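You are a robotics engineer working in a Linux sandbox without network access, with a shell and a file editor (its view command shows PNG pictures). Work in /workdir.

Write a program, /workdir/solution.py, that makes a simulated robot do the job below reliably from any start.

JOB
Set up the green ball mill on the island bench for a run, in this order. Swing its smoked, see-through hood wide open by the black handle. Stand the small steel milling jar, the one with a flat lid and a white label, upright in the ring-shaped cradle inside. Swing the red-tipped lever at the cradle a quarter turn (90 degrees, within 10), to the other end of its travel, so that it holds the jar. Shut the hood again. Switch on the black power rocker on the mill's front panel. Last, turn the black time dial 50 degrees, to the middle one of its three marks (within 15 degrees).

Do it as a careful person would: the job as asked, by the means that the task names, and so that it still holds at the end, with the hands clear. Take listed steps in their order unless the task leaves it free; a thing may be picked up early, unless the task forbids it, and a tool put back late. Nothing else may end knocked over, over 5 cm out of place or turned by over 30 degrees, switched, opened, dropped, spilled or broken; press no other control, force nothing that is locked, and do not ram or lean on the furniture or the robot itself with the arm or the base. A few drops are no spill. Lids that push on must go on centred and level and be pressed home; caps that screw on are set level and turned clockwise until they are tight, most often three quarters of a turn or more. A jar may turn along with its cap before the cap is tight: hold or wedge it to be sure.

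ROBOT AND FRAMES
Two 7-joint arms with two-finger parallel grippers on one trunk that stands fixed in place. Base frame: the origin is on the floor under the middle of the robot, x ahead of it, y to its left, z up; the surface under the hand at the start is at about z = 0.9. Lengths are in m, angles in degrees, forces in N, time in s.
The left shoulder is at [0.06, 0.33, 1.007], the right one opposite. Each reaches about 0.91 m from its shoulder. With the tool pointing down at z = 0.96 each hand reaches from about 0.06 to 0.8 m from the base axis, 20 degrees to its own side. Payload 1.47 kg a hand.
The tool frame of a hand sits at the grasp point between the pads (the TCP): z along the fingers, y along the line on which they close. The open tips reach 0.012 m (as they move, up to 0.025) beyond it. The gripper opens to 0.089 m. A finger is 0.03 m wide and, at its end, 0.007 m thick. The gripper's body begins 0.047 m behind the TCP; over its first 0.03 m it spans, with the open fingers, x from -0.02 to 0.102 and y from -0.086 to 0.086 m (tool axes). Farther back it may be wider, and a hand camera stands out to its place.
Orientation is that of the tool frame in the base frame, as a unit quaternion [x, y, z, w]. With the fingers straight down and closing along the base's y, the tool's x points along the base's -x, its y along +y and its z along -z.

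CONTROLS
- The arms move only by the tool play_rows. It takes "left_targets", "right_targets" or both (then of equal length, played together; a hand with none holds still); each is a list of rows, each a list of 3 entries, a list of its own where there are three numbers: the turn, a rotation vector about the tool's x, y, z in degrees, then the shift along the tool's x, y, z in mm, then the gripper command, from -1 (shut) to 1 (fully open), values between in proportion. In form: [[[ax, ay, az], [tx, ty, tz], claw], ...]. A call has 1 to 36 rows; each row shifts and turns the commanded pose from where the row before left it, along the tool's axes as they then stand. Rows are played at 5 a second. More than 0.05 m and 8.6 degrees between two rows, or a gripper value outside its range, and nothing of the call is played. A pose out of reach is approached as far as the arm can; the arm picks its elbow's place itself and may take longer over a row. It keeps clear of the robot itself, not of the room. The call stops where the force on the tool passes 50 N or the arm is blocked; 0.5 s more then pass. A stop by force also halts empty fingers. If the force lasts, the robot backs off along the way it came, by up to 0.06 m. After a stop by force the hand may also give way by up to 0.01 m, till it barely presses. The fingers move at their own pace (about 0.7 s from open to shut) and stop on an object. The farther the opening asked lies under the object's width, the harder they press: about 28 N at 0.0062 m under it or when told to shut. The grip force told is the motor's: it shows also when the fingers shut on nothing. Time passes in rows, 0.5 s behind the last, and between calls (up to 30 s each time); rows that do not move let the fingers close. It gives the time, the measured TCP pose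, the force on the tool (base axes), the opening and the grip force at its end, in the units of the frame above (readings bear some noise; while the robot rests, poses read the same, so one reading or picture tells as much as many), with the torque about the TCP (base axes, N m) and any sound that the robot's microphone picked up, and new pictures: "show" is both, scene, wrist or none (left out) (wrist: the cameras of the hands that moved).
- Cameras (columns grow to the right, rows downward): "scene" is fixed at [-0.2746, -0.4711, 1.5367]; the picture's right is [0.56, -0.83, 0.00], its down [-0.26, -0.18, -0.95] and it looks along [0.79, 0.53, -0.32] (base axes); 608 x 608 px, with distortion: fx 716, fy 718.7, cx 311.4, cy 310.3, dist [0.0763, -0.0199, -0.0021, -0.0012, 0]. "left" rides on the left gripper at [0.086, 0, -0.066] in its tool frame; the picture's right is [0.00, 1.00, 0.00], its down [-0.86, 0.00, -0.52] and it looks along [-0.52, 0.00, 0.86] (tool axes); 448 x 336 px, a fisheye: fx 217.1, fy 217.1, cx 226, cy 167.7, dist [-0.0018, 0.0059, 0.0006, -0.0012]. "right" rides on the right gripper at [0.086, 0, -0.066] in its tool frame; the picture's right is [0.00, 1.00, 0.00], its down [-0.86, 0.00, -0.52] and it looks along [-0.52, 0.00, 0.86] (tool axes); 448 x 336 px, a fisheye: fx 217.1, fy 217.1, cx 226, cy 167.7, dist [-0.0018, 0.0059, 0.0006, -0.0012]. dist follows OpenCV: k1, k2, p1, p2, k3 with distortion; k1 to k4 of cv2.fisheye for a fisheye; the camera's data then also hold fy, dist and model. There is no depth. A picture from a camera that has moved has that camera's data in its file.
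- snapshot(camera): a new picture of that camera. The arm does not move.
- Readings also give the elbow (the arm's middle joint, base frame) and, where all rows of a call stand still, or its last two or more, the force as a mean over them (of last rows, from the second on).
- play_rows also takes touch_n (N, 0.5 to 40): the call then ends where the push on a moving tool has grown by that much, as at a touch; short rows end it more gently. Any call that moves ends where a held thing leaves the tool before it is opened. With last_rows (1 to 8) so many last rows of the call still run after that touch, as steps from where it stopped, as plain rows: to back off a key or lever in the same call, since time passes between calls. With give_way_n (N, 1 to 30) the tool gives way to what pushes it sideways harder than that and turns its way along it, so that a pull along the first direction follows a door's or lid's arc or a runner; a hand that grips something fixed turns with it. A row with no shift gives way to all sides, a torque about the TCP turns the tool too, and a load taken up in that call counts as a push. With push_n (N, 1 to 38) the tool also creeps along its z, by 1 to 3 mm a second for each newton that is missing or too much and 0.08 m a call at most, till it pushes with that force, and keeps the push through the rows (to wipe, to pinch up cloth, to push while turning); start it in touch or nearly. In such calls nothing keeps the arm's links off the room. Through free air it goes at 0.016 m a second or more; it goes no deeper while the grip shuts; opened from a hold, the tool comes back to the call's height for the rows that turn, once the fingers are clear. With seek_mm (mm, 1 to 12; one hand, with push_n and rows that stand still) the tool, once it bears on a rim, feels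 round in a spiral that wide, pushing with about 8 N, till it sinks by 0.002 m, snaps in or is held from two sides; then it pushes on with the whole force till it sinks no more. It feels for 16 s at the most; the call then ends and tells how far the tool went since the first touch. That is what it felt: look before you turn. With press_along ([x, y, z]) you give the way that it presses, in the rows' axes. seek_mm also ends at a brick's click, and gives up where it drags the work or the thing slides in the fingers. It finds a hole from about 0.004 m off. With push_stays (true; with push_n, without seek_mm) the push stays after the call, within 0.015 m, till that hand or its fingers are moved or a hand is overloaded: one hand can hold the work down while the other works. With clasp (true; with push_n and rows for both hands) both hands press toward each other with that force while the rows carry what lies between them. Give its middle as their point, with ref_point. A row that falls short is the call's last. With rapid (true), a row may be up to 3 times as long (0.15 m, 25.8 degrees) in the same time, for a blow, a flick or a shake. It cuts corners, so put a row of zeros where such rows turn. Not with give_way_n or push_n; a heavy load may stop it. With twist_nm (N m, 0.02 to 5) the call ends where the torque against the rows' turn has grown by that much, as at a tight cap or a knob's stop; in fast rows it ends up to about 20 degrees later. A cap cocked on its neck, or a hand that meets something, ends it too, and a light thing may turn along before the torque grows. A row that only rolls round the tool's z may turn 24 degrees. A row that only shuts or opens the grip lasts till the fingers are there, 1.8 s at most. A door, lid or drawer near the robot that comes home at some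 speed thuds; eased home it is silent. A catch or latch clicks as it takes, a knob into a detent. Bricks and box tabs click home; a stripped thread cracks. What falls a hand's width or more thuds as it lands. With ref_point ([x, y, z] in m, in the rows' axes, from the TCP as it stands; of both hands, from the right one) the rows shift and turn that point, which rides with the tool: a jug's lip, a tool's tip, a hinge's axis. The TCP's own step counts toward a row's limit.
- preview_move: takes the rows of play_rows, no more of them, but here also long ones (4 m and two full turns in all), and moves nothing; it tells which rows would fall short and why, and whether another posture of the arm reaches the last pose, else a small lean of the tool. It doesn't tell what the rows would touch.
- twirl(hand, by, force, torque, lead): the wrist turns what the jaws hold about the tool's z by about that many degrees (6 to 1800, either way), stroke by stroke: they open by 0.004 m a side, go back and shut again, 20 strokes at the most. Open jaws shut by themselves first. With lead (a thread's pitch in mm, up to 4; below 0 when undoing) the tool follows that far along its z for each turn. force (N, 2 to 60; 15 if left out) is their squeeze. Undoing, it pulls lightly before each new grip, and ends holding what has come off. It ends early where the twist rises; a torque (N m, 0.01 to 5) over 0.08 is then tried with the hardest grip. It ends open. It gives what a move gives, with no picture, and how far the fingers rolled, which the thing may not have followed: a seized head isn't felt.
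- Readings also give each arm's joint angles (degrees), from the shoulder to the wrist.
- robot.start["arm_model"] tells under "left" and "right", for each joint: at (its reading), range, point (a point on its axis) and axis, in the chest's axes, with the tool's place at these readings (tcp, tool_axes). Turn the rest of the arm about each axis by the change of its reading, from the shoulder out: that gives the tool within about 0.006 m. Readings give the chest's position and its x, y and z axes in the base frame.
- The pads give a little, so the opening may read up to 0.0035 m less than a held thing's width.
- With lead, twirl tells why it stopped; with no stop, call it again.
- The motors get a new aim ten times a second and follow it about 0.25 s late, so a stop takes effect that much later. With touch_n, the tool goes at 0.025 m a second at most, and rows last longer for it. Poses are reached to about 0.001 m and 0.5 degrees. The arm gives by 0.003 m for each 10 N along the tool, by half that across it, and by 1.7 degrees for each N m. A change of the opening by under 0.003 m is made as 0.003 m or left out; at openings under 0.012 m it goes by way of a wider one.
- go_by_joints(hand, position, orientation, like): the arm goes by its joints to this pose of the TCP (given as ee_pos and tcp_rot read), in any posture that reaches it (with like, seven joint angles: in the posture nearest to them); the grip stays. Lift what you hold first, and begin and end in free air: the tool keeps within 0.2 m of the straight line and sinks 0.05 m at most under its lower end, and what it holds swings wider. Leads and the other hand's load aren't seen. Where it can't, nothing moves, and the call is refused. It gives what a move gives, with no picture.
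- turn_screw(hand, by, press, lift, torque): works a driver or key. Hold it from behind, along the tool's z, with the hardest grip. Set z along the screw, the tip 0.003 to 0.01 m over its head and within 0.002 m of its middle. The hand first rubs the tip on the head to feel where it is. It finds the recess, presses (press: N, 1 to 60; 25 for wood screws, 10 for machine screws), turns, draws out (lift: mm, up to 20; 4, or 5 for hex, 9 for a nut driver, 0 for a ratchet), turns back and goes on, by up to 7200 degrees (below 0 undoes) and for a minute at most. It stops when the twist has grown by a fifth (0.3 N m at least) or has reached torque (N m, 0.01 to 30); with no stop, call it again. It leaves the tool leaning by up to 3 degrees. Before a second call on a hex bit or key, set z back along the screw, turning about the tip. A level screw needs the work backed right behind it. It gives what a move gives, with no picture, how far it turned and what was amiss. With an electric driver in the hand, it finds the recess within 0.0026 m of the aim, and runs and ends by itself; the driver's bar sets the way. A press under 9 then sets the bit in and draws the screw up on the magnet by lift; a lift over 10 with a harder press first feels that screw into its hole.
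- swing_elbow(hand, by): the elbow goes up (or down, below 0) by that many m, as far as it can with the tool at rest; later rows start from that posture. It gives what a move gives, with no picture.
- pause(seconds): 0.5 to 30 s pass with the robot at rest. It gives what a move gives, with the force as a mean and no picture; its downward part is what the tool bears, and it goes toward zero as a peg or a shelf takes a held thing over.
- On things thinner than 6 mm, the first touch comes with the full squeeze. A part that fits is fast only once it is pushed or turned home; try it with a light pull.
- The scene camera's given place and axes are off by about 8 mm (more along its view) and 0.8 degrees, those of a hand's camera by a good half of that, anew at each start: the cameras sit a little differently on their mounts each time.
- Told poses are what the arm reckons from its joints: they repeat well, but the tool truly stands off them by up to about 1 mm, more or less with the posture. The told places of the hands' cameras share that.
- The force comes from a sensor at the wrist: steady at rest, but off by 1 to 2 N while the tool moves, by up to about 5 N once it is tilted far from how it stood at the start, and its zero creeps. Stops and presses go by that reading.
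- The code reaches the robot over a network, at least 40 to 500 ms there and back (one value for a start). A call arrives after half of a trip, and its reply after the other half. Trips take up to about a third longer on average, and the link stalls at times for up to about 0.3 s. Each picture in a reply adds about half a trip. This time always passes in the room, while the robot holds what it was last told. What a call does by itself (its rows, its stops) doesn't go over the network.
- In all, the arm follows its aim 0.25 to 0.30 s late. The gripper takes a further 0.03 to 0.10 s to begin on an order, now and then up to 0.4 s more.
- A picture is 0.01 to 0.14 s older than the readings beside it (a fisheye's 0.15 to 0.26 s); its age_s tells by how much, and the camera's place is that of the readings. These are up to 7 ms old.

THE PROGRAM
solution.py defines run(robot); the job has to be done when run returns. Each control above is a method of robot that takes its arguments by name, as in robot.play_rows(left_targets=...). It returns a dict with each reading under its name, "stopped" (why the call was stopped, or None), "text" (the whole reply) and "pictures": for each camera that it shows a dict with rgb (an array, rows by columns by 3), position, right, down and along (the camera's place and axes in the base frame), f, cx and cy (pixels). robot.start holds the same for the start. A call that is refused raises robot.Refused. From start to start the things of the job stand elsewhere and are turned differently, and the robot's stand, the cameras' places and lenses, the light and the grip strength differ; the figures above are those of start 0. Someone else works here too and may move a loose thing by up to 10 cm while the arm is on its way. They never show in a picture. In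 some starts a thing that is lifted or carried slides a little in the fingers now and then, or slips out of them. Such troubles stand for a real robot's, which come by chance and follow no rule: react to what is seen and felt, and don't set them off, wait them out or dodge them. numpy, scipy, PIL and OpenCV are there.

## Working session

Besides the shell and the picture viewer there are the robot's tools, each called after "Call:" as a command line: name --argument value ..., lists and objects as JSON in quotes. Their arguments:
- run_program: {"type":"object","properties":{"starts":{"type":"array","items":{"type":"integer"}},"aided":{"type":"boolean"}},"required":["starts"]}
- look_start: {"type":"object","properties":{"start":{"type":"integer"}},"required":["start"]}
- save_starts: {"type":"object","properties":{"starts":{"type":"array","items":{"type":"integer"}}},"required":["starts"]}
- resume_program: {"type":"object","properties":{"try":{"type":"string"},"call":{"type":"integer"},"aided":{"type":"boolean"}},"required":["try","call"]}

Start 0 reads:
time_s: 0.0
left_ee_pos: [0.3269, 0.3297, 1.2298]
left_tcp_rot: [0.0, 1.0, 0.0, 0.002]
left_wrist_force: [0.0, 0.0, 0.0]
left_wrist_torque: [0.0, 0.0, 0.0]
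left_width: 0.0888
left_grip_force: 0.1
left_joint angles: [84.8, -50.2, -32.5, 97.4, -30.1, 124.0, -135.4]
left_elbow: [0.0702, 0.529, 1.2281]
right_ee_pos: [0.3266, -0.3299, 1.2292]
right_tcp_rot: [0.0, 1.0, 0.0, 0.0]
right_wrist_force: [0.0, 0.0, 0.0]
right_wrist_torque: [0.0, 0.0, 0.0]
right_width: 0.0888
right_grip_force: 0.0
right_joint angles: [56.9, -39.1, -27.4, 99.4, -18.7, 115.2, -153.2]
right_elbow: [-0.001, -0.4671, 1.264]
chest position: [0.0001, 0.0, 1.0072]
chest axes: [[1.0, 0.0, 0.0], [0.0, 1.0, 0.0], [0.0, 0.0, 1.0]]
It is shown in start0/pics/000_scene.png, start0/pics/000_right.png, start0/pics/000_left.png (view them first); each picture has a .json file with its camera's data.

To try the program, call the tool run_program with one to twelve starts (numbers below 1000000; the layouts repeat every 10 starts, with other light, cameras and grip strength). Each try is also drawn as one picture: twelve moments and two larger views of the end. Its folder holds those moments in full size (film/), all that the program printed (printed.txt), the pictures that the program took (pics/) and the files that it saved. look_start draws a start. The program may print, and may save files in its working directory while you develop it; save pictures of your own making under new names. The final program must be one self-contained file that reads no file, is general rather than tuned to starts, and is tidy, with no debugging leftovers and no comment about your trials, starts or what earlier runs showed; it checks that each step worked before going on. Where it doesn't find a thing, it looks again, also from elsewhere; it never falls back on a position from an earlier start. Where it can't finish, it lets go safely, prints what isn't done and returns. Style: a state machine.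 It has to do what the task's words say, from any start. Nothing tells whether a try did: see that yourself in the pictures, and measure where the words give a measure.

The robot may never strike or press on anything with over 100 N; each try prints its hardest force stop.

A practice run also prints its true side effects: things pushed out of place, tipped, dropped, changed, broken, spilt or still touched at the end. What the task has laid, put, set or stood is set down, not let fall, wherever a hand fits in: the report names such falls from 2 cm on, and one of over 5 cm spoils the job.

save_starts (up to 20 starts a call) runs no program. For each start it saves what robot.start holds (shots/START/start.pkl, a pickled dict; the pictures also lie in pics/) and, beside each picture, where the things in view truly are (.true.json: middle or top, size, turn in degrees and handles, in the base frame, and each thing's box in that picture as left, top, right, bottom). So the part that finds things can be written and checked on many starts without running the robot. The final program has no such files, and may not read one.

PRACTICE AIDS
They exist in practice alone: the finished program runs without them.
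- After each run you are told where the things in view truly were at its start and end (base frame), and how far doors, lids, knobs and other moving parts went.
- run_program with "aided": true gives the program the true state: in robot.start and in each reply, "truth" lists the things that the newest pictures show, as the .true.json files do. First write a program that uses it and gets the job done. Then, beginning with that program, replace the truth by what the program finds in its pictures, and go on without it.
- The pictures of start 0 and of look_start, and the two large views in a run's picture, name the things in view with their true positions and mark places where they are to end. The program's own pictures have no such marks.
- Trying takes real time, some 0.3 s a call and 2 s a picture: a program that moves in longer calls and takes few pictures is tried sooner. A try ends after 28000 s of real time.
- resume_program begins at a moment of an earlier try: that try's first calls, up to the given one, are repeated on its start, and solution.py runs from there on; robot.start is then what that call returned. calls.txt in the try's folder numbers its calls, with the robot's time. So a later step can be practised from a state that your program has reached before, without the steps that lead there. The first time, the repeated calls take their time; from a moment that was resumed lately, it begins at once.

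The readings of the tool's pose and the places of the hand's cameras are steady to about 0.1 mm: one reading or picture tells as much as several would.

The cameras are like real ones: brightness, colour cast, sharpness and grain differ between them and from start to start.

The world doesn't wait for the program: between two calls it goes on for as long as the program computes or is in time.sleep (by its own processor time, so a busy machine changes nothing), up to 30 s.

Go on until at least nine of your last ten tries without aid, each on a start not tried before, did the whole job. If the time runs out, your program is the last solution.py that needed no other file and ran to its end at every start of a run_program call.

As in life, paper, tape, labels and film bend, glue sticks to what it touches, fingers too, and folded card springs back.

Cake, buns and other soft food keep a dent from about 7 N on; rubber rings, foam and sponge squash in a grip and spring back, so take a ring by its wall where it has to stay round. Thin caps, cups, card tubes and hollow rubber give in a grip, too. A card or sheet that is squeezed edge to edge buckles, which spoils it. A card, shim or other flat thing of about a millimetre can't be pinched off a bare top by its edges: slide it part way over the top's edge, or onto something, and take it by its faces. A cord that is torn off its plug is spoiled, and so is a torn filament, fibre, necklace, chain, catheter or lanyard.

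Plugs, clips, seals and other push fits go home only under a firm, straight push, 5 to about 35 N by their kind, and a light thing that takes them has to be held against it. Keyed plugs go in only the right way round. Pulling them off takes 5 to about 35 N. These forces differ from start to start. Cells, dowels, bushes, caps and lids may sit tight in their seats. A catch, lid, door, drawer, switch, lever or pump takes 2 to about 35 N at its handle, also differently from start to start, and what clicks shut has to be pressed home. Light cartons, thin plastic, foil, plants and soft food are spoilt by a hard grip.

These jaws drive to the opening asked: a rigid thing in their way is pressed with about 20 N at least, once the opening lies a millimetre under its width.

```bash
cd /workdir; ls -laR . | head -50; cat start0/pics/*.json; nproc; free -g; python3 -c "import cv2, scipy, numpy; print(cv2.__version__, scipy.__version__, numpy.__version__)"; python3 --version; pip list 2>/dev/null
```

```text
.:
total 16
drwxr-xr-x  4 agent agent 4096 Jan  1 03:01 .
drwxr-xr-x 22 root  root  4096 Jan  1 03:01 ..
drwxr-xr-x  2 agent agent 4096 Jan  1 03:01 pics
drwxr-xr-x  3 agent agent 4096 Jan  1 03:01 start0

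./pics:
total 8
drwxr-xr-x 2 agent agent 4096 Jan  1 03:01 .
drwxr-xr-x 4 agent agent 4096 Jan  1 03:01 ..

./start0:
total 12
drwxr-xr-x 3 agent agent 4096 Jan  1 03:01 .
drwxr-xr-x 4 agent agent 4096 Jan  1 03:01 ..
drwxr-xr-x 2 agent agent 4096 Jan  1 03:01 pics

./start0/pics:
total 900
drwxr-xr-x 2 agent agent   4096 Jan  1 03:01 .
drwxr-xr-x 3 agent agent   4096 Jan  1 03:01 ..
-rw-r--r-- 1 agent agent    272 Jan  1  1970 000_left.json
-rw-r--r-- 1 agent agent 221666 Jan  1  1970 000_left.png
-rw-r--r-- 1 agent agent    273 Jan  1  1970 000_right.json
-rw-r--r-- 1 agent agent 229974 Jan  1  1970 000_right.png
-rw-r--r-- 1 agent agent    280 Jan  1  1970 000_scene.json
-rw-r--r-- 1 agent agent 438603 Jan  1  1970 000_scene.png
{"position": [0.2402, 0.3305, 1.2949], "right": [0.0003, 1.0, 0.0007], "down": [0.8541, -0.0007, 0.5201], "along": [0.5201, 0.0005, -0.8541], "f": 217.1, "cx": 226.0, "cy": 167.7, "fy": 217.1, "dist": [-0.0018, 0.0059, 0.0006, -0.0012], "model": "fisheye", "age_s": 0.204}{"position": [0.2409, -0.3294, 1.2951], "right": [0.0002, 1.0, -0.0006], "down": [0.8562, 0.0002, 0.5167], "along": [0.5167, -0.0007, -0.8562], "f": 217.1, "cx": 226.0, "cy": 167.7, "fy": 217.1, "dist": [-0.0018, 0.0059, 0.0006, -0.0012], "model": "fisheye", "age_s": 0.25}{"position": [-0.2746, -0.4711, 1.5367], "right": [0.5556, -0.8314, 0.0], "down": [-0.2626, -0.1755, -0.9488], "along": [0.7889, 0.5272, -0.3158], "f": 716.0, "cx": 311.4, "cy": 310.3, "fy": 718.7, "dist": [0.0763, -0.0199, -0.0021, -0.0012, 0], "model": "radial", "age_s": 0.048}2
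               total        used        free      shared  buff/cache   available
Mem:               3           0           3           0           0           3
Swap:              0           0           0
4.12.0 1.16.1 2.3.5
Python 3.13.15
```

View /workdir/start0/pics/000_scene.png

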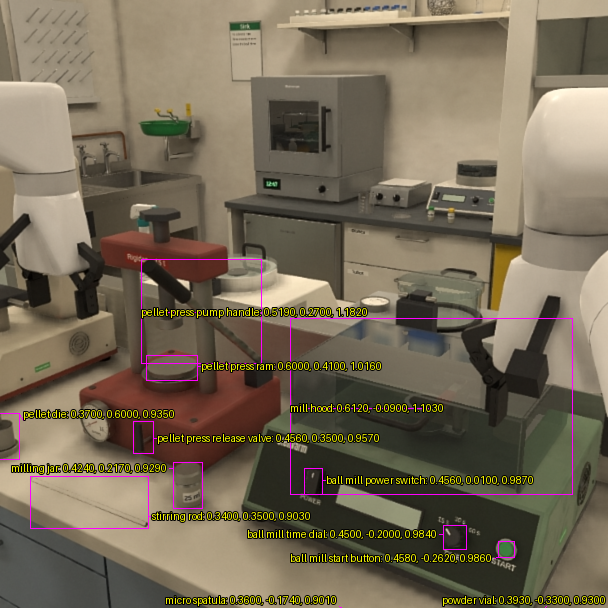

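View /workdir/start0/pics/000_right.png

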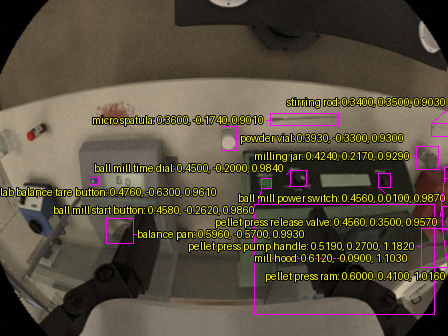

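View /workdir/start0/pics/000_left.png

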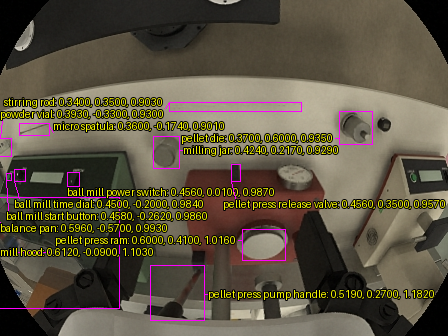

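Call:
save_starts --starts '[0,1,2,3,4,5,6,7,8,9,10,11,12,13,14,15,16,17,18,19]'

```text
shots/0: start.pkl, pics/000_scene.true.json, pics/000_right.true.json, pics/000_left.true.json
shots/1: start.pkl, pics/000_scene.true.json, pics/000_right.true.json, pics/000_left.true.json
shots/2: start.pkl, pics/000_scene.true.json, pics/000_right.true.json, pics/000_left.true.json
shots/3: start.pkl, pics/000_scene.true.json, pics/000_right.true.json, pics/000_left.true.json
shots/4: start.pkl, pics/000_scene.true.json, pics/000_right.true.json, pics/000_left.true.json
shots/5: start.pkl, pics/000_scene.true.json, pics/000_right.true.json, pics/000_left.true.json
shots/6: start.pkl, pics/000_scene.true.json, pics/000_right.true.json, pics/000_left.true.json
shots/7: start.pkl, pics/000_scene.true.json, pics/000_right.true.json, pics/000_left.true.json
shots/8: start.pkl, pics/000_scene.true.json, pics/000_right.true.json, pics/000_left.true.json
shots/9: start.pkl, pics/000_scene.true.json, pics/000_right.true.json, pics/000_left.true.json
shots/10: start.pkl, pics/000_scene.true.json, pics/000_right.true.json, pics/000_left.true.json
shots/11: start.pkl, pics/000_scene.true.json, pics/000_right.true.json, pics/000_left.true.json
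shots/12: start.pkl, pics/000_scene.true.json, pics/000_right.true.json, pics/000_left.true.json
shots/13: start.pkl, pics/000_scene.true.json, pics/000_right.true.json, pics/000_left.true.json
shots/14: start.pkl, pics/000_scene.true.json, pics/000_right.true.json, pics/000_left.true.json
shots/15: start.pkl, pics/000_scene.true.json, pics/000_right.true.json, pics/000_left.true.json
shots/16: start.pkl, pics/000_scene.true.json, pics/000_right.true.json, pics/000_left.true.json
shots/17: start.pkl, pics/000_scene.true.json, pics/000_right.true.json, pics/000_left.true.json
shots/18: start.pkl, pics/000_scene.true.json, pics/000_right.true.json, pics/000_left.true.json
shots/19: start.pkl, pics/000_scene.true.json, pics/000_right.true.json, pics/000_left.true.json
```

```bash
cd /workdir; ls shots/0 shots/0/pics; cat shots/0/pics/000_scene.true.json; echo; cat shots/0/pics/000_right.true.json; echo; python3 -c "
import pickle
d=pickle.load(open('shots/0/start.pkl','rb'))
for k,v in d.items():
    if k=='pictures':
        for c,p in v.items(): print(c,{a:(b if a!='rgb' else b.shape) for a,b in p.items()})
    else: print(k,v)
"
```

```text
shots/0:
pics
start.pkl

shots/0/pics:
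000_left.json
000_left.png
000_left.true.json
000_right.json
000_right.png
000_right.true.json
000_scene.json
000_scene.png
000_scene.true.json
{"time_s": 0.0, "things": [{"name": "mill hood", "centre": [0.612, -0.09, 1.103], "handles": [[0.473, -0.09, 1.1]], "moves": "turns", "axis": [0.0, 1.0, 0.0], "pivot": [0.722, -0.09, 1.04], "now": -0.0, "shut_open": [0.0, 80.0], "box": [290, 318, 572, 494]}, {"name": "milling jar", "centre": [0.424, 0.217, 0.929], "size": [0.044, 0.044, 0.058], "yaw": -30.0, "tilt": 0, "foot_top_z": [0.9, 0.958], "box": [173, 462, 202, 508]}, {"name": "ball mill power switch", "centre": [0.456, 0.01, 0.987], "handles": [[0.447, 0.01, 0.978]], "moves": "turns", "axis": [0.0, 1.0, 0.0], "pivot": [0.458, 0.01, 0.986], "now": -7.0, "shut_open": [-7.0, 7.0], "box": [304, 468, 322, 494]}, {"name": "ball mill time dial", "centre": [0.45, -0.2, 0.984], "handles": [[0.448, -0.2, 0.985]], "moves": "turns", "axis": [0.86, 0.0, -0.51], "pivot": [0.459, -0.2, 0.978], "now": -0.0, "shut_open": [0.0, 100.0], "box": [443, 525, 466, 549]}, {"name": "pellet press pump handle", "centre": [0.519, 0.27, 1.182], "handles": [[0.465, 0.27, 1.233]], "moves": "turns", "axis": [0.0, -1.0, 0.0], "pivot": [0.675, 0.27, 1.035], "now": -0.0, "shut_open": [0.0, 30.0], "box": [141, 259, 261, 363]}, {"name": "ball mill start button", "centre": [0.458, -0.262, 0.986], "handles": [[0.455, -0.262, 0.988]], "moves": "slides", "axis": [0.86, 0.0, -0.51], "now": -0.0, "shut_open": [0.0, 0.003], "box": [498, 541, 514, 557]}, {"name": "pellet press release valve", "centre": [0.456, 0.35, 0.957], "handles": [[0.453, 0.35, 0.969]], "moves": "turns", "axis": [-1.0, 0.0, 0.0], "pivot": [0.48, 0.35, 0.945], "now": 90.0, "shut_open": [0.0, 90.0], "box": [133, 421, 153, 453]}, {"name": "powder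 vial", "centre": [0.393, -0.33, 0.93], "size": [0.027, 0.026, 0.06], "yaw": -90.0, "tilt": 0, "foot_top_z": [0.9, 0.96], "box": [535, 617, 557, 624]}, {"name": "stirring rod", "centre": [0.34, 0.35, 0.903], "size": [0.25, 0.007, 0.007], "yaw": -88.0, "tilt": 0, "foot_top_z": [0.9, 0.907], "box": [30, 476, 148, 528]}, {"name": "pellet press ram", "centre": [0.6, 0.41, 1.016], "moves": "slides", "axis": [0.0, 0.0, 1.0], "now": -0.0, "shut_open": [0.0, 0.012], "box": [146, 355, 197, 380]}, {"name": "micro spatula", "centre": [0.36, -0.174, 0.901], "size": [0.148, 0.008, 0.003], "yaw": -84.0, "tilt": 0, "foot_top_z": [0.9, 0.903], "box": [343, 608, 384, 622]}, {"name": "pellet die", "centre": [0.37, 0.6, 0.935], "size": [0.054, 0.054, 0.07], "yaw": -90.0, "tilt": 0, "foot_top_z": [0.9, 0.97], "box": [-1, 413, 19, 459]}, {"name": "lab balance tare button", "centre": [0.476, -0.63, 0.961], "handles": [[0.476, -0.63, 0.962]], "moves": "slides", "axis": [0.38, 0.0, -0.93], "now": -0.0, "shut_open": [0.0, 0.002]}, {"name": "balance pan", "centre": [0.596, -0.57, 0.993], "size": [0.09, 0.09, 0.016], "yaw": -90.0, "tilt": 0, "foot_top_z": [0.985, 1.001]}]}
{"time_s": 0.0, "things": [{"name": "mill hood", "centre": [0.612, -0.09, 1.103], "handles": [[0.473, -0.09, 1.1]], "moves": "turns", "axis": [0.0, 1.0, 0.0], "pivot": [0.722, -0.09, 1.04], "now": -0.0, "shut_open": [0.0, 80.0], "box": [254, 204, 434, 314]}, {"name": "milling jar", "centre": [0.424, 0.217, 0.929], "size": [0.044, 0.044, 0.058], "yaw": -30.0, "tilt": 0, "foot_top_z": [0.9, 0.958], "box": [416, 146, 438, 169]}, {"name": "ball mill power switch", "centre": [0.456, 0.01, 0.987], "handles": [[0.447, 0.01, 0.978]], "moves": "turns", "axis": [0.0, 1.0, 0.0], "pivot": [0.458, 0.01, 0.986], "now": -7.0, "shut_open": [-7.0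, 7.0], "box": [378, 173, 390, 187]}, {"name": "ball mill time dial", "centre": [0.45, -0.2, 0.984], "handles": [[0.448, -0.2, 0.985]], "moves": "turns", "axis": [0.86, 0.0, -0.51], "pivot": [0.459, -0.2, 0.978], "now": -0.0, "shut_open": [0.0, 100.0], "box": [290, 170, 306, 186]}, {"name": "pellet press pump handle", "centre": [0.519, 0.27, 1.182], "handles": [[0.465, 0.27, 1.233]], "moves": "turns", "axis": [0.0, -1.0, 0.0], "pivot": [0.675, 0.27, 1.035], "now": -0.0, "shut_open": [0.0, 30.0], "box": [421, 228, 469, 267]}, {"name": "ball mill start button", "centre": [0.458, -0.262, 0.986], "handles": [[0.455, -0.262, 0.988]], "moves": "slides", "axis": [0.86, 0.0, -0.51], "now": -0.0, "shut_open": [0.0, 0.003], "box": [261, 178, 271, 188]}, {"name": "pellet press release valve", "centre": [0.456, 0.35, 0.957], "handles": [[0.453, 0.35, 0.969]], "moves": "turns", "axis": [-1.0, 0.0, 0.0], "pivot": [0.48, 0.35, 0.945], "now": 90.0, "shut_open": [0.0, 90.0], "box": [444, 167, 458, 178]}, {"name": "powder vial", "centre": [0.393, -0.33, 0.93], "size": [0.027, 0.026, 0.06], "yaw": -90.0, "tilt": 0, "foot_top_z": [0.9, 0.96], "box": [221, 126, 236, 150]}, {"name": "stirring rod", "centre": [0.34, 0.35, 0.903], "size": [0.25, 0.007, 0.007], "yaw": -88.0, "tilt": 0, "foot_top_z": [0.9, 0.907], "box": [431, 123, 469, 136]}, {"name": "pellet press ram", "centre": [0.6, 0.41, 1.016], "moves": "slides", "axis": [0.0, 0.0, 1.0], "now": -0.0, "shut_open": [0.0, 0.012], "box": [442, 206, 460, 229]}, {"name": "micro spatula", "centre": [0.36, -0.174, 0.901], "size": [0.148, 0.008, 0.003], "yaw": -84.0, "tilt": 0, "foot_top_z": [0.9, 0.903], "box": [270, 113, 338, 125]}, {"name": "pellet die", "centre": [0.37, 0.6, 0.935], "size": [0.054, 0.054, 0.07], "yaw": -90.0, "tilt": 0, "foot_top_z":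 [0.9, 0.97]}, {"name": "lab balance tare button", "centre": [0.476, -0.63, 0.961], "handles": [[0.476, -0.63, 0.962]], "moves": "slides", "axis": [0.38, 0.0, -0.93], "now": -0.0, "shut_open": [0.0, 0.002], "box": [89, 177, 98, 184]}, {"name": "balance pan", "centre": [0.596, -0.57, 0.993], "size": [0.09, 0.09, 0.016], "yaw": -90.0, "tilt": 0, "foot_top_z": [0.985, 1.001], "box": [106, 218, 133, 243]}]}
stopped None
text time_s: 0.0
left_ee_pos: [0.3269, 0.3297, 1.2298]
left_tcp_rot: [0.0, 1.0, 0.0, 0.002]
left_wrist_force: [0.0, 0.0, 0.0]
left_wrist_torque: [0.0, 0.0, 0.0]
left_width: 0.0888
left_grip_force: 0.1
left_joint angles: [84.8, -50.2, -32.5, 97.4, -30.1, 124.0, -135.4]
left_elbow: [0.0702, 0.529, 1.2281]
right_ee_pos: [0.3266, -0.3299, 1.2292]
right_tcp_rot: [0.0, 1.0, 0.0, 0.0]
right_wrist_force: [0.0, 0.0, 0.0]
right_wrist_torque: [0.0, 0.0, 0.0]
right_width: 0.0888
right_grip_force: 0.0
right_joint angles: [56.9, -39.1, -27.4, 99.4, -18.7, 115.2, -153.2]
right_elbow: [-0.001, -0.4671, 1.264]
chest position: [0.0001, 0.0, 1.0072]
chest axes: [[1.0, 0.0, 0.0], [0.0, 1.0, 0.0], [0.0, 0.0, 1.0]]
time_s 0.0
left_ee_pos [0.3269, 0.3297, 1.2298]
left_tcp_rot [0.0, 1.0, 0.0, 0.002]
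left_wrist_force [0.0, 0.0, 0.0]
left_wrist_torque [0.0, 0.0, 0.0]
left_width 0.0888
left_grip_force 0.1
left_joint angles [84.8, -50.2, -32.5, 97.4, -30.1, 124.0, -135.4]
left_elbow [0.0702, 0.529, 1.2281]
right_ee_pos [0.3266, -0.3299, 1.2292]
right_tcp_rot [0.0, 1.0, 0.0, 0.0]
right_wrist_force [0.0, 0.0, 0.0]
right_wrist_torque [0.0, 0.0, 0.0]
right_width 0.0888
right_grip_force 0.0
right_joint angles [56.9, -39.1, -27.4, 99.4, -18.7, 115.2, -153.2]
right_elbow [-0.001, -0.4671, 1.264]
chest position [0.0001, 0.0, 1.0072]
chest axes [[1.0, 0.0, 0.0], [0.0, 1.0, 0.0], [0.0, 0.0, 1.0]]
scene {'position': array([-0.2746, -0.4711,  1.5367]), 'right': array([ 0.5556, -0.8314,  0.    ]), 'down': array([-0.2626, -0.1755, -0.9488]), 'along': array([ 0.7889,  0.5272, -0.3158]), 'f': 716.0, 'cx': 311.4, 'cy': 310.3, 'fy': 718.7, 'dist': array([ 0.0763, -0.0199, -0.0021, -0.0012,  0.    ]), 'model': 'radial', 'age_s': 0.048, 'rgb': (608, 608, 3)}
right {'position': array([ 0.2409, -0.3294,  1.2951]), 'right': array([ 2.e-04,  1.e+00, -6.e-04]), 'down': array([8.562e-01, 2.000e-04, 5.167e-01]), 'along': array([ 5.167e-01, -7.000e-04, -8.562e-01]), 'f': 217.1, 'cx': 226.0, 'cy': 167.7, 'fy': 217.1, 'dist': array([-0.0018,  0.0059,  0.0006, -0.0012]), 'model': 'fisheye', 'age_s': 0.25, 'rgb': (336, 448, 3)}
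left {'position': array([0.2402, 0.3305, 1.2949]), 'right': array([3.e-04, 1.e+00, 7.e-04]), 'down': array([ 8.541e-01, -7.000e-04,  5.201e-01]), 'along': array([ 5.201e-01,  5.000e-04, -8.541e-01]), 'f': 217.1, 'cx': 226.0, 'cy': 167.7, 'fy': 217.1, 'dist': array([-0.0018,  0.0059,  0.0006, -0.0012]), 'model': 'fisheye', 'age_s': 0.204, 'rgb': (336, 448, 3)}
arm_model {'left': {'at': [84.81, -50.22, -32.5, 97.36, -30.12, 124.01, -135.41], 'range': [[-175.0, 175.0], [-116.0, 118.0], [-175.0, 175.0], [-3.0, 181.0], [-175.0, 175.0], [-95.0, 178.0], [-175.0, 175.0]], 'point': [[0.06, 0.33, 0.0], [0.06, 0.33, 0.0], [0.0396, 0.5543, 0.1875], [0.0703, 0.5286, 0.2215], [0.2721, 0.383, 0.4692], [0.2721, 0.383, 0.4692], [0.3265, 0.3296, 0.3724]], 'axis': [[0.0, 0.0, -1.0], [0.9959, 0.0905, 0.0], [0.0695, -0.7654, -0.6398], [0.8089, 0.4186, -0.4129], [-0.588, 0.5828, -0.561], [0.7026, 0.7116, 0.0029], [-0.0034, -0.0007, 1.0]], 'slides': [False, False, False, False, False, False, False], 'tcp': [0.327, 0.3298, 0.2226], 'tool_axes': [[-1.0, 0.0007, -0.0034], [0.0007, 1.0, 0.0007], [0.0034, 0.0007, -1.0]]}, 'right': {'at': [56.86, -39.06, -27.36, 99.39, -18.7, 115.23, -153.2], 'range': [[-175.0, 175.0], [-116.0, 118.0], [-175.0, 175.0], [-3.0, 181.0], [-175.0, 175.0], [-95.0, 178.0], [-175.0, 175.0]], 'point': [[0.06, -0.33, 0.0], [0.06, -0.33, 0.0], [-0.0409, -0.4846, 0.2275], [-0.0009, -0.4675, 0.2569], [0.2591, -0.364, 0.4691], [0.2591, -0.364, 0.4691], [0.3269, -0.3298, 0.372]], 'axis': [[0.0, 0.0, 1.0], [-0.8373, 0.5467, 0.0], [-0.3445, -0.5276, 0.7765], [-0.5485, 0.7844, 0.2896], [0.8079, 0.4079, 0.4254], [-0.4505, 0.8928, -0.0005], [-0.0005, -0.0008, -1.0]], 'slides': [False, False, False, False, False, False, False], 'tcp': [0.3268, -0.33, 0.2222], 'tool_axes': [[-1.0, 0.0005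, 0.0005], [0.0005, 1.0, -0.0008], [-0.0005, -0.0008, -1.0]]}}
```

```bash
cd /workdir; cat > tools_truth.py <<'E'
import json,glob,pickle,numpy as np
def truth(s):
    T={}
    for c in ('scene','left','right'):
        for t in json.load(open(f'shots/{s}/pics/000_{c}.true.json'))['things']:
            T.setdefault(t['name'],t)
    return T
if __name__=='__main__':
  for s in range(20):
    T=truth(s); d=pickle.load(open(f'shots/{s}/start.pkl','rb'))
    print('--',s,'L',d['left_ee_pos'],'R',d['right_ee_pos'],'chest',d['chest position'],'cam',d['pictures']['scene']['position'],d['pictures']['scene']['along'],d['pictures']['scene']['f'],d['pictures']['left']['f'])
    for n in T:
        t=T[n]
        if 'mill' in n: print('   ',n,{k:v for k,v in t.items() if k not in('name','box','moves')})
    print('    others:',[(n,T[n]['centre']) for n in T if 'mill' not in n])
E
python3 tools_truth.py | head -90
```

```text
-- 0 L [0.3269, 0.3297, 1.2298] R [0.3266, -0.3299, 1.2292] chest [0.0001, 0.0, 1.0072] cam [-0.2746 -0.4711  1.5367] [ 0.7889  0.5272 -0.3158] 716.0 217.1
    mill hood {'centre': [0.612, -0.09, 1.103], 'handles': [[0.473, -0.09, 1.1]], 'axis': [0.0, 1.0, 0.0], 'pivot': [0.722, -0.09, 1.04], 'now': -0.0, 'shut_open': [0.0, 80.0]}
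    milling jar {'centre': [0.424, 0.217, 0.929], 'size': [0.044, 0.044, 0.058], 'yaw': -30.0, 'tilt': 0, 'foot_top_z': [0.9, 0.958]}
    ball mill power switch {'centre': [0.456, 0.01, 0.987], 'handles': [[0.447, 0.01, 0.978]], 'axis': [0.0, 1.0, 0.0], 'pivot': [0.458, 0.01, 0.986], 'now': -7.0, 'shut_open': [-7.0, 7.0]}
    ball mill time dial {'centre': [0.45, -0.2, 0.984], 'handles': [[0.448, -0.2, 0.985]], 'axis': [0.86, 0.0, -0.51], 'pivot': [0.459, -0.2, 0.978], 'now': -0.0, 'shut_open': [0.0, 100.0]}
    ball mill start button {'centre': [0.458, -0.262, 0.986], 'handles': [[0.455, -0.262, 0.988]], 'axis': [0.86, 0.0, -0.51], 'now': -0.0, 'shut_open': [0.0, 0.003]}
    others: [('pellet press pump handle', [0.519, 0.27, 1.182]), ('pellet press release valve', [0.456, 0.35, 0.957]), ('powder vial', [0.393, -0.33, 0.93]), ('stirring rod', [0.34, 0.35, 0.903]), ('pellet press ram', [0.6, 0.41, 1.016]), ('micro spatula', [0.36, -0.174, 0.901]), ('pellet die', [0.37, 0.6, 0.935]), ('lab balance tare button', [0.476, -0.63, 0.961]), ('balance pan', [0.596, -0.57, 0.993])]
-- 1 L [0.4341, 0.3307, 1.2296] R [0.3271, -0.3299, 1.2297] chest [-0.0, 0.0001, 1.0069] cam [ 0.3693 -1.184   1.4983] [-1.000e-04  9.721e-01 -2.344e-01] 812.4 217.1
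    mill hood {'centre': [0.612, -0.14, 1.103], 'handles': [[0.473, -0.14, 1.1]], 'axis': [0.0, 1.0, 0.0], 'pivot': [0.722, -0.14, 1.04], 'now': -0.0, 'shut_open': [0.0, 80.0]}
    milling jar {'centre': [0.413, 0.159, 0.929], 'size': [0.044, 0.044, 0.058], 'yaw': 89.0, 'tilt': 0, 'foot_top_z': [0.9, 0.958]}
    ball mill power switch {'centre': [0.456, -0.04, 0.987], 'handles': [[0.447, -0.04, 0.978]], 'axis': [0.0, 1.0, 0.0], 'pivot': [0.458, -0.04, 0.986], 'now': -7.0, 'shut_open': [-7.0, 7.0]}
    ball mill time dial {'centre': [0.45, -0.25, 0.984], 'handles': [[0.448, -0.25, 0.985]], 'axis': [0.86, 0.0, -0.51], 'pivot': [0.459, -0.25, 0.978], 'now': 0.0, 'shut_open': [0.0, 100.0]}
    ball mill start button {'centre': [0.458, -0.312, 0.986], 'handles': [[0.455, -0.312, 0.988]], 'axis': [0.86, 0.0, -0.51], 'now': -0.0, 'shut_open': [0.0, 0.003]}
    others: [('pellet press pump handle', [0.519, 0.22, 1.182]), ('pellet press ram', [0.6, 0.36, 1.016]), ('pellet press release valve', [0.456, 0.3, 0.957]), ('powder vial', [0.36, -0.488, 0.93]), ('stirring rod', [0.34, 0.3, 0.903]), ('micro spatula', [0.36, -0.224, 0.901]), ('pellet die', [0.37, 0.55, 0.935])]
-- 2 L [0.327, 0.3301, 1.2295] R [0.3268, -0.3299, 1.2298] chest [-0.0, -0.0002, 1.0071] cam [ 0.3455 -1.5429  1.6558] [ 0.0101  0.9624 -0.2716] 812.4 217.1
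    mill hood {'centre': [0.562, -0.09, 1.103], 'handles': [[0.423, -0.09, 1.1]], 'axis': [0.0, 1.0, 0.0], 'pivot': [0.672, -0.09, 1.04], 'now': -0.0, 'shut_open': [0.0, 80.0]}
    milling jar {'centre': [0.333, 0.063, 0.929], 'size': [0.044, 0.044, 0.058], 'yaw': 78.0, 'tilt': 0, 'foot_top_z': [0.9, 0.958]}
    ball mill power switch {'centre': [0.406, 0.01, 0.987], 'handles': [[0.397, 0.01, 0.978]], 'axis': [0.0, 1.0, 0.0], 'pivot': [0.408, 0.01, 0.986], 'now': -7.0, 'shut_open': [-7.0, 7.0]}
    ball mill time dial {'centre': [0.4, -0.2, 0.984], 'handles': [[0.398, -0.2, 0.985]], 'axis': [0.86, 0.0, -0.51], 'pivot': [0.409, -0.2, 0.978], 'now': -0.0, 'shut_open': [0.0, 100.0]}
    ball mill start button {'centre': [0.408, -0.262, 0.986], 'handles': [[0.405, -0.262, 0.988]], 'axis': [0.86, 0.0, -0.51], 'now': -0.0, 'shut_open': [0.0, 0.003]}
    others: [('pellet press pump handle', [0.469, 0.27, 1.182]), ('pellet press release valve', [0.406, 0.35, 0.957]), ('powder vial', [0.31, -0.402, 0.93]), ('pellet press ram', [0.55, 0.41, 1.016]), ('stirring rod', [0.29, 0.35, 0.903]), ('micro spatula', [0.31, -0.174, 0.901]), ('balance pan', [0.546, -0.57, 0.993]), ('pellet die', [0.32, 0.6, 0.935]), ('lab balance tare button', [0.426, -0.63, 0.961]), ('lab balance side door', [0.545, -0.671, 1.092])]
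-- 3 L [0.4335, 0.3302, 1.2291] R [0.3272, -0.3307, 1.229] chest [0.0001, -0.0, 1.007] cam [ 0.4556 -0.8225  1.3571] [-0.177   0.9743 -0.1394] 623.8 217.1
    mill hood {'centre': [0.562, -0.04, 1.103], 'handles': [[0.423, -0.04, 1.1]], 'axis': [0.0, 1.0, 0.0], 'pivot': [0.672, -0.04, 1.04], 'now': -0.0, 'shut_open': [0.0, 80.0]}
    milling jar {'centre': [0.328, 0.162, 0.929], 'size': [0.044, 0.044, 0.058], 'yaw': -78.0, 'tilt': 0, 'foot_top_z': [0.9, 0.958]}
    ball mill power switch {'centre': [0.406, 0.06, 0.987], 'handles': [[0.397, 0.06, 0.978]], 'axis': [0.0, 1.0, 0.0], 'pivot': [0.408, 0.06, 0.986], 'now': -7.0, 'shut_open': [-7.0, 7.0]}
    ball mill time dial {'centre': [0.4, -0.15, 0.984], 'handles': [[0.398, -0.15, 0.985]], 'axis': [0.86, 0.0, -0.51], 'pivot': [0.409, -0.15, 0.978], 'now': -0.0, 'shut_open': [0.0, 100.0]}
    ball mill start button {'centre': [0.408, -0.212, 0.986], 'handles': [[0.405, -0.212, 0.988]], 'axis': [0.86, 0.0, -0.51], 'now': -0.0, 'shut_open': [0.0, 0.003]}
    others: [('pellet press pump handle', [0.469, 0.32, 1.182]), ('pellet press ram', [0.55, 0.46, 1.016]), ('pellet press release valve', [0.406, 0.4, 0.957]), ('powder vial', [0.31, -0.448, 0.93]), ('stirring rod', [0.29, 0.4, 0.903]), ('balance pan', [0.546, -0.52, 0.993]), ('lab balance tare button', [0.426, -0.58, 0.961]), ('lab balance side door', [0.545, -0.621, 1.092]), ('micro spatula', [0.31, -0.124, 0.901])]
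-- 4 L [0.4335, 0.3295, 1.2297] R [0.327, -0.3304, 1.2294] chest [-0.0001, 0.0002, 1.0069] cam [ 0.4406 -0.8232  1.4455] [-0.0295  0.9655 -0.2587] 605.5 217.1
    mill hood {'centre': [0.662, -0.09, 1.103], 'handles': [[0.523, -0.09, 1.1]], 'axis': [0.0, 1.0, 0.0], 'pivot': [0.772, -0.09, 1.04], 'now': -0.0, 'shut_open': [0.0, 80.0]}
    milling jar {'centre': [0.398, 0.058, 0.929], 'size': [0.044, 0.044, 0.058], 'yaw': 178.0, 'tilt': 0, 'foot_top_z': [0.9, 0.958]}
    ball mill power switch {'centre': [0.506, 0.01, 0.987], 'handles': [[0.497, 0.01, 0.978]], 'axis': [0.0, 1.0, 0.0], 'pivot': [0.508, 0.01, 0.986], 'now': -7.0, 'shut_open': [-7.0, 7.0]}
    ball mill time dial {'centre': [0.5, -0.2, 0.984], 'handles': [[0.498, -0.2, 0.985]], 'axis': [0.86, 0.0, -0.51], 'pivot': [0.509, -0.2, 0.978], 'now': -0.0, 'shut_open': [0.0, 100.0]}
    ball mill start button {'centre': [0.508, -0.262, 0.986], 'handles': [[0.505, -0.262, 0.988]], 'axis': [0.86, 0.0, -0.51], 'now': -0.0, 'shut_open': [0.0, 0.003]}
    others: [('pellet press pump handle', [0.569, 0.27, 1.182]), ('pellet press release valve', [0.506, 0.35, 0.957]), ('pellet press ram', [0.65, 0.41, 1.016]), ('stirring rod', [0.39, 0.35, 0.903]), ('powder vial', [0.41, -0.467, 0.93]), ('micro spatula', [0.41, -0.174, 0.901]), ('pellet die', [0.42, 0.6, 0.935]), ('lab balance tare button', [0.526, -0.63, 0.961])]
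-- 5 L [0.327, 0.3294, 1.2297] R [0.3268, -0.3298, 1.2293] chest [0.0001, 0.0001, 1.0071] cam [ 0.4147 -1.1781  1.4621] [-0.0465  0.9797 -0.1951] 812.4 217.1
    mill hood {'centre': [0.612, -0.09, 1.103], 'handles': [[0.473, -0.09, 1.1]], 'axis': [0.0, 1.0, 0.0], 'pivot': [0.722, -0.09, 1.04], 'now': -0.0, 'shut_open': [0.0, 80.0]}
    milling jar {'centre': [0.418, 0.268, 0.929], 'size': [0.044, 0.044, 0.058], 'yaw': -31.0, 'tilt': 0, 'foot_top_z': [0.9, 0.958]}
    ball mill power switch {'centre': [0.456, 0.01, 0.987], 'handles': [[0.447, 0.01, 0.978]], 'axis': [0.0, 1.0, 0.0], 'pivot': [0.458, 0.01, 0.986], 'now': -7.0, 'shut_open': [-7.0, 7.0]}
    ball mill time dial {'centre': [0.45, -0.2, 0.984], 'handles': [[0.448, -0.2, 0.985]], 'axis': [0.86, 0.0, -0.51], 'pivot': [0.459, -0.2, 0.978], 'now': 0.0, 'shut_open': [0.0, 100.0]}
    ball mill start button {'centre': [0.458, -0.262, 0.986], 'handles': [[0.455, -0.262, 0.988]], 'axis': [0.86, 0.0, -0.51], 'now': -0.0, 'shut_open': [0.0, 0.003]}
    others: [('pellet press pump handle', [0.519, 0.27, 1.182]), ('pellet press release valve', [0.456, 0.35, 0.957]), ('powder vial', [0.36, -0.396, 0.93]), ('stirring rod', [0.34, 0.35, 0.903]), ('pellet press ram', [0.6, 0.41, 1.016]), ('micro spatula', [0.36, -0.174, 0.901]), ('pellet die', [0.37, 0.6, 0.935]), ('lab balance tare button', [0.476, -0.63, 0.961]), ('balance pan', [0.596, -0.57, 0.993])]
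-- 6 L [0.4335, 0.3299, 1.2295] R [0.3269, -0.3297, 1.2296] chest [-0.0, -0.0, 1.0071] cam [-0.1728 -0.5117  1.5739] [ 0.7188  0.5942 -0.3608] 717.8 217.1
    mill hood {'centre': [0.662, -0.09, 1.103], 'handles': [[0.523, -0.09, 1.1]], 'axis': [0.0, 1.0, 0.0], 'pivot': [0.772, -0.09, 1.04], 'now': -0.0, 'shut_open': [0.0, 80.0]}
    milling jar {'centre': [0.446, 0.237, 0.929], 'size': [0.044, 0.044, 0.058], 'yaw': -58.0, 'tilt': 0, 'foot_top_z': [0.9, 0.958]}
    ball mill power switch {'centre': [0.506, 0.01, 0.987], 'handles': [[0.497, 0.01, 0.978]], 'axis': [0.0, 1.0, 0.0], 'pivot': [0.508, 0.01, 0.986], 'now': -7.0, 'shut_open': [-7.0, 7.0]}
    ball mill time dial {'centre': [0.5, -0.2, 0.984], 'handles': [[0.498, -0.2, 0.985]], 'axis': [0.86, 0.0, -0.51], 'pivot': [0.509, -0.2, 0.978], 'now': 0.0, 'shut_open': [0.0, 100.0]}
    ball mill start button {'centre': [0.508, -0.262, 0.986], 'handles': [[0.505, -0.262, 0.988]], 'axis': [0.86, 0.0, -0.51], 'now': -0.0, 'shut_open': [0.0, 0.003]}
    others: [('pellet press pump handle', [0.569, 0.27, 1.182]), ('pellet press release valve', [0.506, 0.35, 0.957]), ('powder vial', [0.365, -0.33, 0.93]), ('pellet press ram', [0.65, 0.41, 1.016]), ('stirring rod', [0.39, 0.35, 0.903]), ('micro spatula', [0.41, -0.174, 0.901]), ('pellet die', [0.42, 0.6, 0.935]), ('lab balance tare button', [0.526, -0.63, 0.961])]
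-- 7 L [0.4336, 0.3301, 1.2297] R [0.3272, -0.3302, 1.2293] chest [-0.0003, -0.0002, 1.0071] cam [ 0.5219 -0.8212  1.4768] [-0.0451  0.9492 -0.3115] 570.2 217.1
    mill hood {'centre': [0.662, -0.14, 1.103], 'handles': [[0.523, -0.14, 1.1]], 'axis': [0.0, 1.0, 0.0], 'pivot': [0.772, -0.14, 1.04], 'now': -0.0, 'shut_open': [0.0, 80.0]}
    milling jar {'centre': [0.457, 0.0, 0.929], 'size': [0.044, 0.044, 0.058], 'yaw': -18.0, 'tilt': 0, 'foot_top_z': [0.9, 0.958]}
    ball mill power switch {'centre': [0.506, -0.04, 0.987], 'handles': [[0.497, -0.04, 0.978]], 'axis': [0.0, 1.0, 0.0], 'pivot': [0.508, -0.04, 0.986], 'now': -7.0, 'shut_open': [-7.0, 7.0]}
    ball mill time dial {'centre': [0.5, -0.25, 0.984], 'handles': [[0.498, -0.25, 0.985]], 'axis': [0.86, 0.0, -0.51], 'pivot': [0.509, -0.25, 0.978], 'now': -0.0, 'shut_open': [0.0, 100.0]}
    ball mill start button {'centre': [0.508, -0.312, 0.986], 'handles': [[0.505, -0.312, 0.988]], 'axis': [0.86, 0.0, -0.51], 'now': -0.0, 'shut_open': [0.0, 0.003]}
    others: [('pellet press pump handle', [0.569, 0.22, 1.182]), ('pellet press release valve', [0.506, 0.3, 0.957]), ('pellet press ram', [0.65, 0.36, 1.016]), ('stirring rod', [0.39, 0.3, 0.903]), ('micro spatula', [0.41, -0.224, 0.901]), ('pellet die', [0.42, 0.55, 0.935]), ('powder vial', [0.41, -0.566, 0.93]), ('polished weld mount', [0.41, 0.64, 0.909])]
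-- 8 L [0.3273, 0.3301, 1.2298] R [0.3272, -0.3298, 1.2299] chest [-0.0002, -0.0002, 1.0072] cam [-0.2649 -0.4606  1.4489] [ 0.8092  0.5297 -0.2543] 676.1 217.1
    mill hood {'centre': [0.662, -0.09, 1.103], 'handles': [[0.523, -0.09, 1.1]], 'axis': [0.0, 1.0, 0.0], 'pivot': [0.772, -0.09, 1.04], 'now': -0.0, 'shut_open': [0.0, 80.0]}
    milling jar {'centre': [0.455, -0.117, 0.929], 'size': [0.044, 0.044, 0.058], 'yaw': -95.0, 'tilt': 0, 'foot_top_z': [0.9, 0.958]}
    ball mill power switch {'centre': [0.506, 0.01, 0.987], 'handles': [[0.497, 0.01, 0.978]], 'axis': [0.0, 1.0, 0.0], 'pivot': [0.508, 0.01, 0.986], 'now': -7.0, 'shut_open': [-7.0, 7.0]}
    ball mill time dial {'centre': [0.5, -0.2, 0.984], 'handles': [[0.498, -0.2, 0.985]], 'axis': [0.86, 0.0, -0.51], 'pivot': [0.509, -0.2, 0.978], 'now': -0.0, 'shut_open': [0.0, 100.0]}
    ball mill start button {'centre': [0.508, -0.262, 0.986], 'handles': [[0.505, -0.262, 0.988]], 'axis': [0.86, 0.0, -0.51], 'now': -0.0, 'shut_open': [0.0, 0.003]}
    others: [('pellet press pump handle', [0.569, 0.27, 1.182]), ('pellet press release valve', [0.506, 0.35, 0.957]), ('stirring rod', [0.39, 0.35, 0.903]), ('powder vial', [0.41, -0.504, 0.93]), ('micro spatula', [0.41, -0.174, 0.901]), ('pellet press ram', [0.65, 0.41, 1.016]), ('pellet die', [0.42, 0.6, 0.935]), ('lab balance tare button', [0.526, -0.63, 0.961])]
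-- 9 L [0.3269, 0.3304, 1.2303] R [0.3269, -0.3299, 1.2293] chest [0.0001, -0.0001, 1.007] cam [ 0.2155 -0.8285  1.358 ] [ 0.176   0.9727 -0.1514] 630.5 217.1
    mill hood {'centre': [0.612, -0.09, 1.103], 'handles': [[0.473, -0.09, 1.1]], 'axis': [0.0, 1.0, 0.0], 'pivot': [0.722, -0.09, 1.04], 'now': -0.0, 'shut_open': [0.0, 80.0]}
    milling jar {'centre': [0.394, 0.199, 0.929], 'size': [0.044, 0.044, 0.058], 'yaw': 40.0, 'tilt': 0, 'foot_top_z': [0.9, 0.958]}
    ball mill power switch {'centre': [0.456, 0.01, 0.987], 'handles': [[0.447, 0.01, 0.978]], 'axis': [0.0, 1.0, 0.0], 'pivot': [0.458, 0.01, 0.986], 'now': -7.0, 'shut_open': [-7.0, 7.0]}
    ball mill time dial {'centre': [0.45, -0.2, 0.984], 'handles': [[0.448, -0.2, 0.985]], 'axis': [0.86, 0.0, -0.51], 'pivot': [0.459, -0.2, 0.978], 'now': 0.0, 'shut_open': [0.0, 100.0]}
    ball mill start button {'centre': [0.458, -0.262, 0.986], 'handles': [[0.455, -0.262, 0.988]], 'axis': [0.86, 0.0, -0.51], 'now': -0.0, 'shut_open': [0.0, 0.003]}
    others: [('pellet press pump handle', [0.519, 0.27, 1.182]), ('pellet press release valve', [0.456, 0.35, 0.957]), ('powder vial', [0.36, -0.365, 0.93]), ('stirring rod', [0.34, 0.35, 0.903]), ('pellet press ram', [0.6, 0.41, 1.016]), ('micro spatula', [0.36, -0.174, 0.901]), ('pellet die', [0.37, 0.6, 0.935]), ('lab balance tare button', [0.476, -0.63, 0.961]), ('balance pan', [0.596, -0.57, 0.993])]
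-- 10 L [0.3268, 0.3305, 1.23] R [0.3269, -0.3297, 1.2291] chest [0.0001, 0.0001, 1.007] cam [0.4012 1.1235 1.6547] [-0.006  -0.9249 -0.3803] 807.0 217.1
    mill hood {'centre': [0.612, -0.09, 1.103], 'handles': [[0.473, -0.09, 1.1]], 'axis': [0.0, 1.0, 0.0], 'pivot': [0.722, -0.09, 1.04], 'now': -0.0, 'shut_open': [0.0, 80.0]}
    milling jar {'centre': [0.424, 0.217, 0.929], 'size': [0.044, 0.044, 0.058], 'yaw': -30.0, 'tilt': 0, 'foot_top_z': [0.9, 0.958]}
    ball mill power switch {'centre': [0.456, 0.01, 0.987], 'handles': [[0.447, 0.01, 0.978]], 'axis': [0.0, 1.0, 0.0], 'pivot': [0.458, 0.01, 0.986], 'now': -7.0, 'shut_open': [-7.0, 7.0]}
    ball mill time dial {'centre': [0.45, -0.2, 0.984], 'handles': [[0.448, -0.2, 0.985]], 'axis': [0.86, 0.0, -0.51], 'pivot': [0.459, -0.2, 0.978], 'now': -0.0, 'shut_open': [0.0, 100.0]}
    ball mill start button {'centre': [0.458, -0.262, 0.986], 'handles': [[0.455, -0.262, 0.988]], 'axis': [0.86, 0.0, -0.51], 'now': -0.0, 'shut_open': [0.0, 0.003]}
    others: [('pellet press pump handle', [0.519, 0.27, 1.182]), ('pellet press release valve', [0.456, 0.35, 0.957]), ('powder vial', [0.393, -0.33, 0.93]), ('stirring rod', [0.34, 0.35, 0.903]), ('pellet press ram', [0.6, 0.41, 1.016]), ('micro spatula', [0.36, -0.174, 0.901]), ('pellet die', [0.37, 0.6, 0.935]), ('lab balance tare button', [0.476, -0.63, 0.961]), ('balance pan', [0.596, -0.57, 0.993])]
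-- 11 L [0.4342, 0.3296, 1.2294] R [0.2494, -0.2012, 1.3897] chest [0.0, -0.0, 1.007] cam [ 0.1664 -0.757   1.5411] [ 0.3501  0.855  -0.3826] 605.2 217.1
    mill hood {'centre': [0.612, -0.14, 1.103], 'handles': [[0.473, -0.14, 1.1]], 'axis': [0.0, 1.0, 0.0], 'pivot': [0.722, -0.14, 1.04], 'now': -0.0, 'shut_open': [0.0, 80.0]}
    milling jar {'centre': [0.413, 0.159, 0.929], 'size': [0.044, 0.044, 0.058], 'yaw': 89.0, 'tilt': 0, 'foot_top_z': [0.9, 0.958]}
    ball mill power switch {'centre': [0.456, -0.04, 0.987], 'handles': [[0.447, -0.04, 0.978]], 'axis': [0.0, 1.0, 0.0], 'pivot': [0.458, -0.04, 0.986], 'now': -7.0, 'shut_open': [-7.0, 7.0]}
    ball mill time dial {'centre': [0.45, -0.25, 0.984], 'handles': [[0.448, -0.25, 0.985]], 'axis': [0.86, 0.0, -0.51], 'pivot': [0.459, -0.25, 0.978], 'now': 0.0, 'shut_open': [0.0, 100.0]}
    others: [('pellet press pump handle', [0.519, 0.22, 1.182]), ('pellet press ram', [0.6, 0.36, 1.016]), ('pellet press release valve', [0.456, 0.3, 0.957]), ('stirring rod', [0.34, 0.3, 0.903]), ('pellet die', [0.37, 0.55, 0.935])]
-- 12 L [0.327, 0.3301, 1.23] R [0.3273, -0.3298, 1.2295] chest [0.0001, 0.0001, 1.0071] cam [-0.3141 -0.485   1.5326] [ 0.7942  0.52   -0.3144] 728.7 217.1
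    mill hood {'centre': [0.562, -0.09, 1.103], 'handles': [[0.423, -0.09, 1.1]], 'axis': [0.0, 1.0, 0.0], 'pivot': [0.672, -0.09, 1.04], 'now': -0.0, 'shut_open': [0.0, 80.0]}
    milling jar {'centre': [0.333, 0.063, 0.929], 'size': [0.044, 0.044, 0.058], 'yaw': 78.0, 'tilt': 0, 'foot_top_z': [0.9, 0.958]}
    ball mill power switch {'centre': [0.406, 0.01, 0.987], 'handles': [[0.397, 0.01, 0.978]], 'axis': [0.0, 1.0, 0.0], 'pivot': [0.408, 0.01, 0.986], 'now': -7.0, 'shut_open': [-7.0, 7.0]}
    ball mill time dial {'centre': [0.4, -0.2, 0.984], 'handles': [[0.398, -0.2, 0.985]], 'axis': [0.86, 0.0, -0.51], 'pivot': [0.409, -0.2, 0.978], 'now': -0.0, 'shut_open': [0.0, 100.0]}
    ball mill start button {'centre': [0.408, -0.262, 0.986], 'handles': [[0.405, -0.262, 0.988]], 'axis': [0.86, 0.0, -0.51], 'now': -0.0, 'shut_open': [0.0, 0.003]}
    others: [('pellet press pump handle', [0.469, 0.27, 1.182]), ('pellet press release valve', [0.406, 0.35, 0.957]), ('powder vial', [0.31, -0.402, 0.93]), ('pellet press ram', [0.55, 0.41, 1.016]), ('stirring rod', [0.29, 0.35, 0.903]), ('micro spatula', [0.31, -0.174, 0.901]), ('balance pan', [0.546, -0.57, 0.993]), ('pellet die', [0.32, 0.6, 0.935]), ('lab balance tare button', [0.426, -0.63, 0.961]), ('lab balance side door', [0.545, -0.671, 1.092])]Exception ignored on flushing sys.stdout:
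BrokenPipeError: [Errno 32] Broken pipe
```

```bash
cd /workdir; mkdir -p v; python3 -c "
import pickle,numpy as np
from PIL import Image
for k,rng in enumerate([range(0,6),range(6,12)]):
    ims=[pickle.load(open(f'shots/{s}/start.pkl','rb'))['pictures']['scene']['rgb'] for s in rng]
    Image.fromarray(np.vstack([np.hstack(ims[:3]),np.hstack(ims[3:])])).save(f'v/scenes{k}.png')
"
```

```text
(no output)
```

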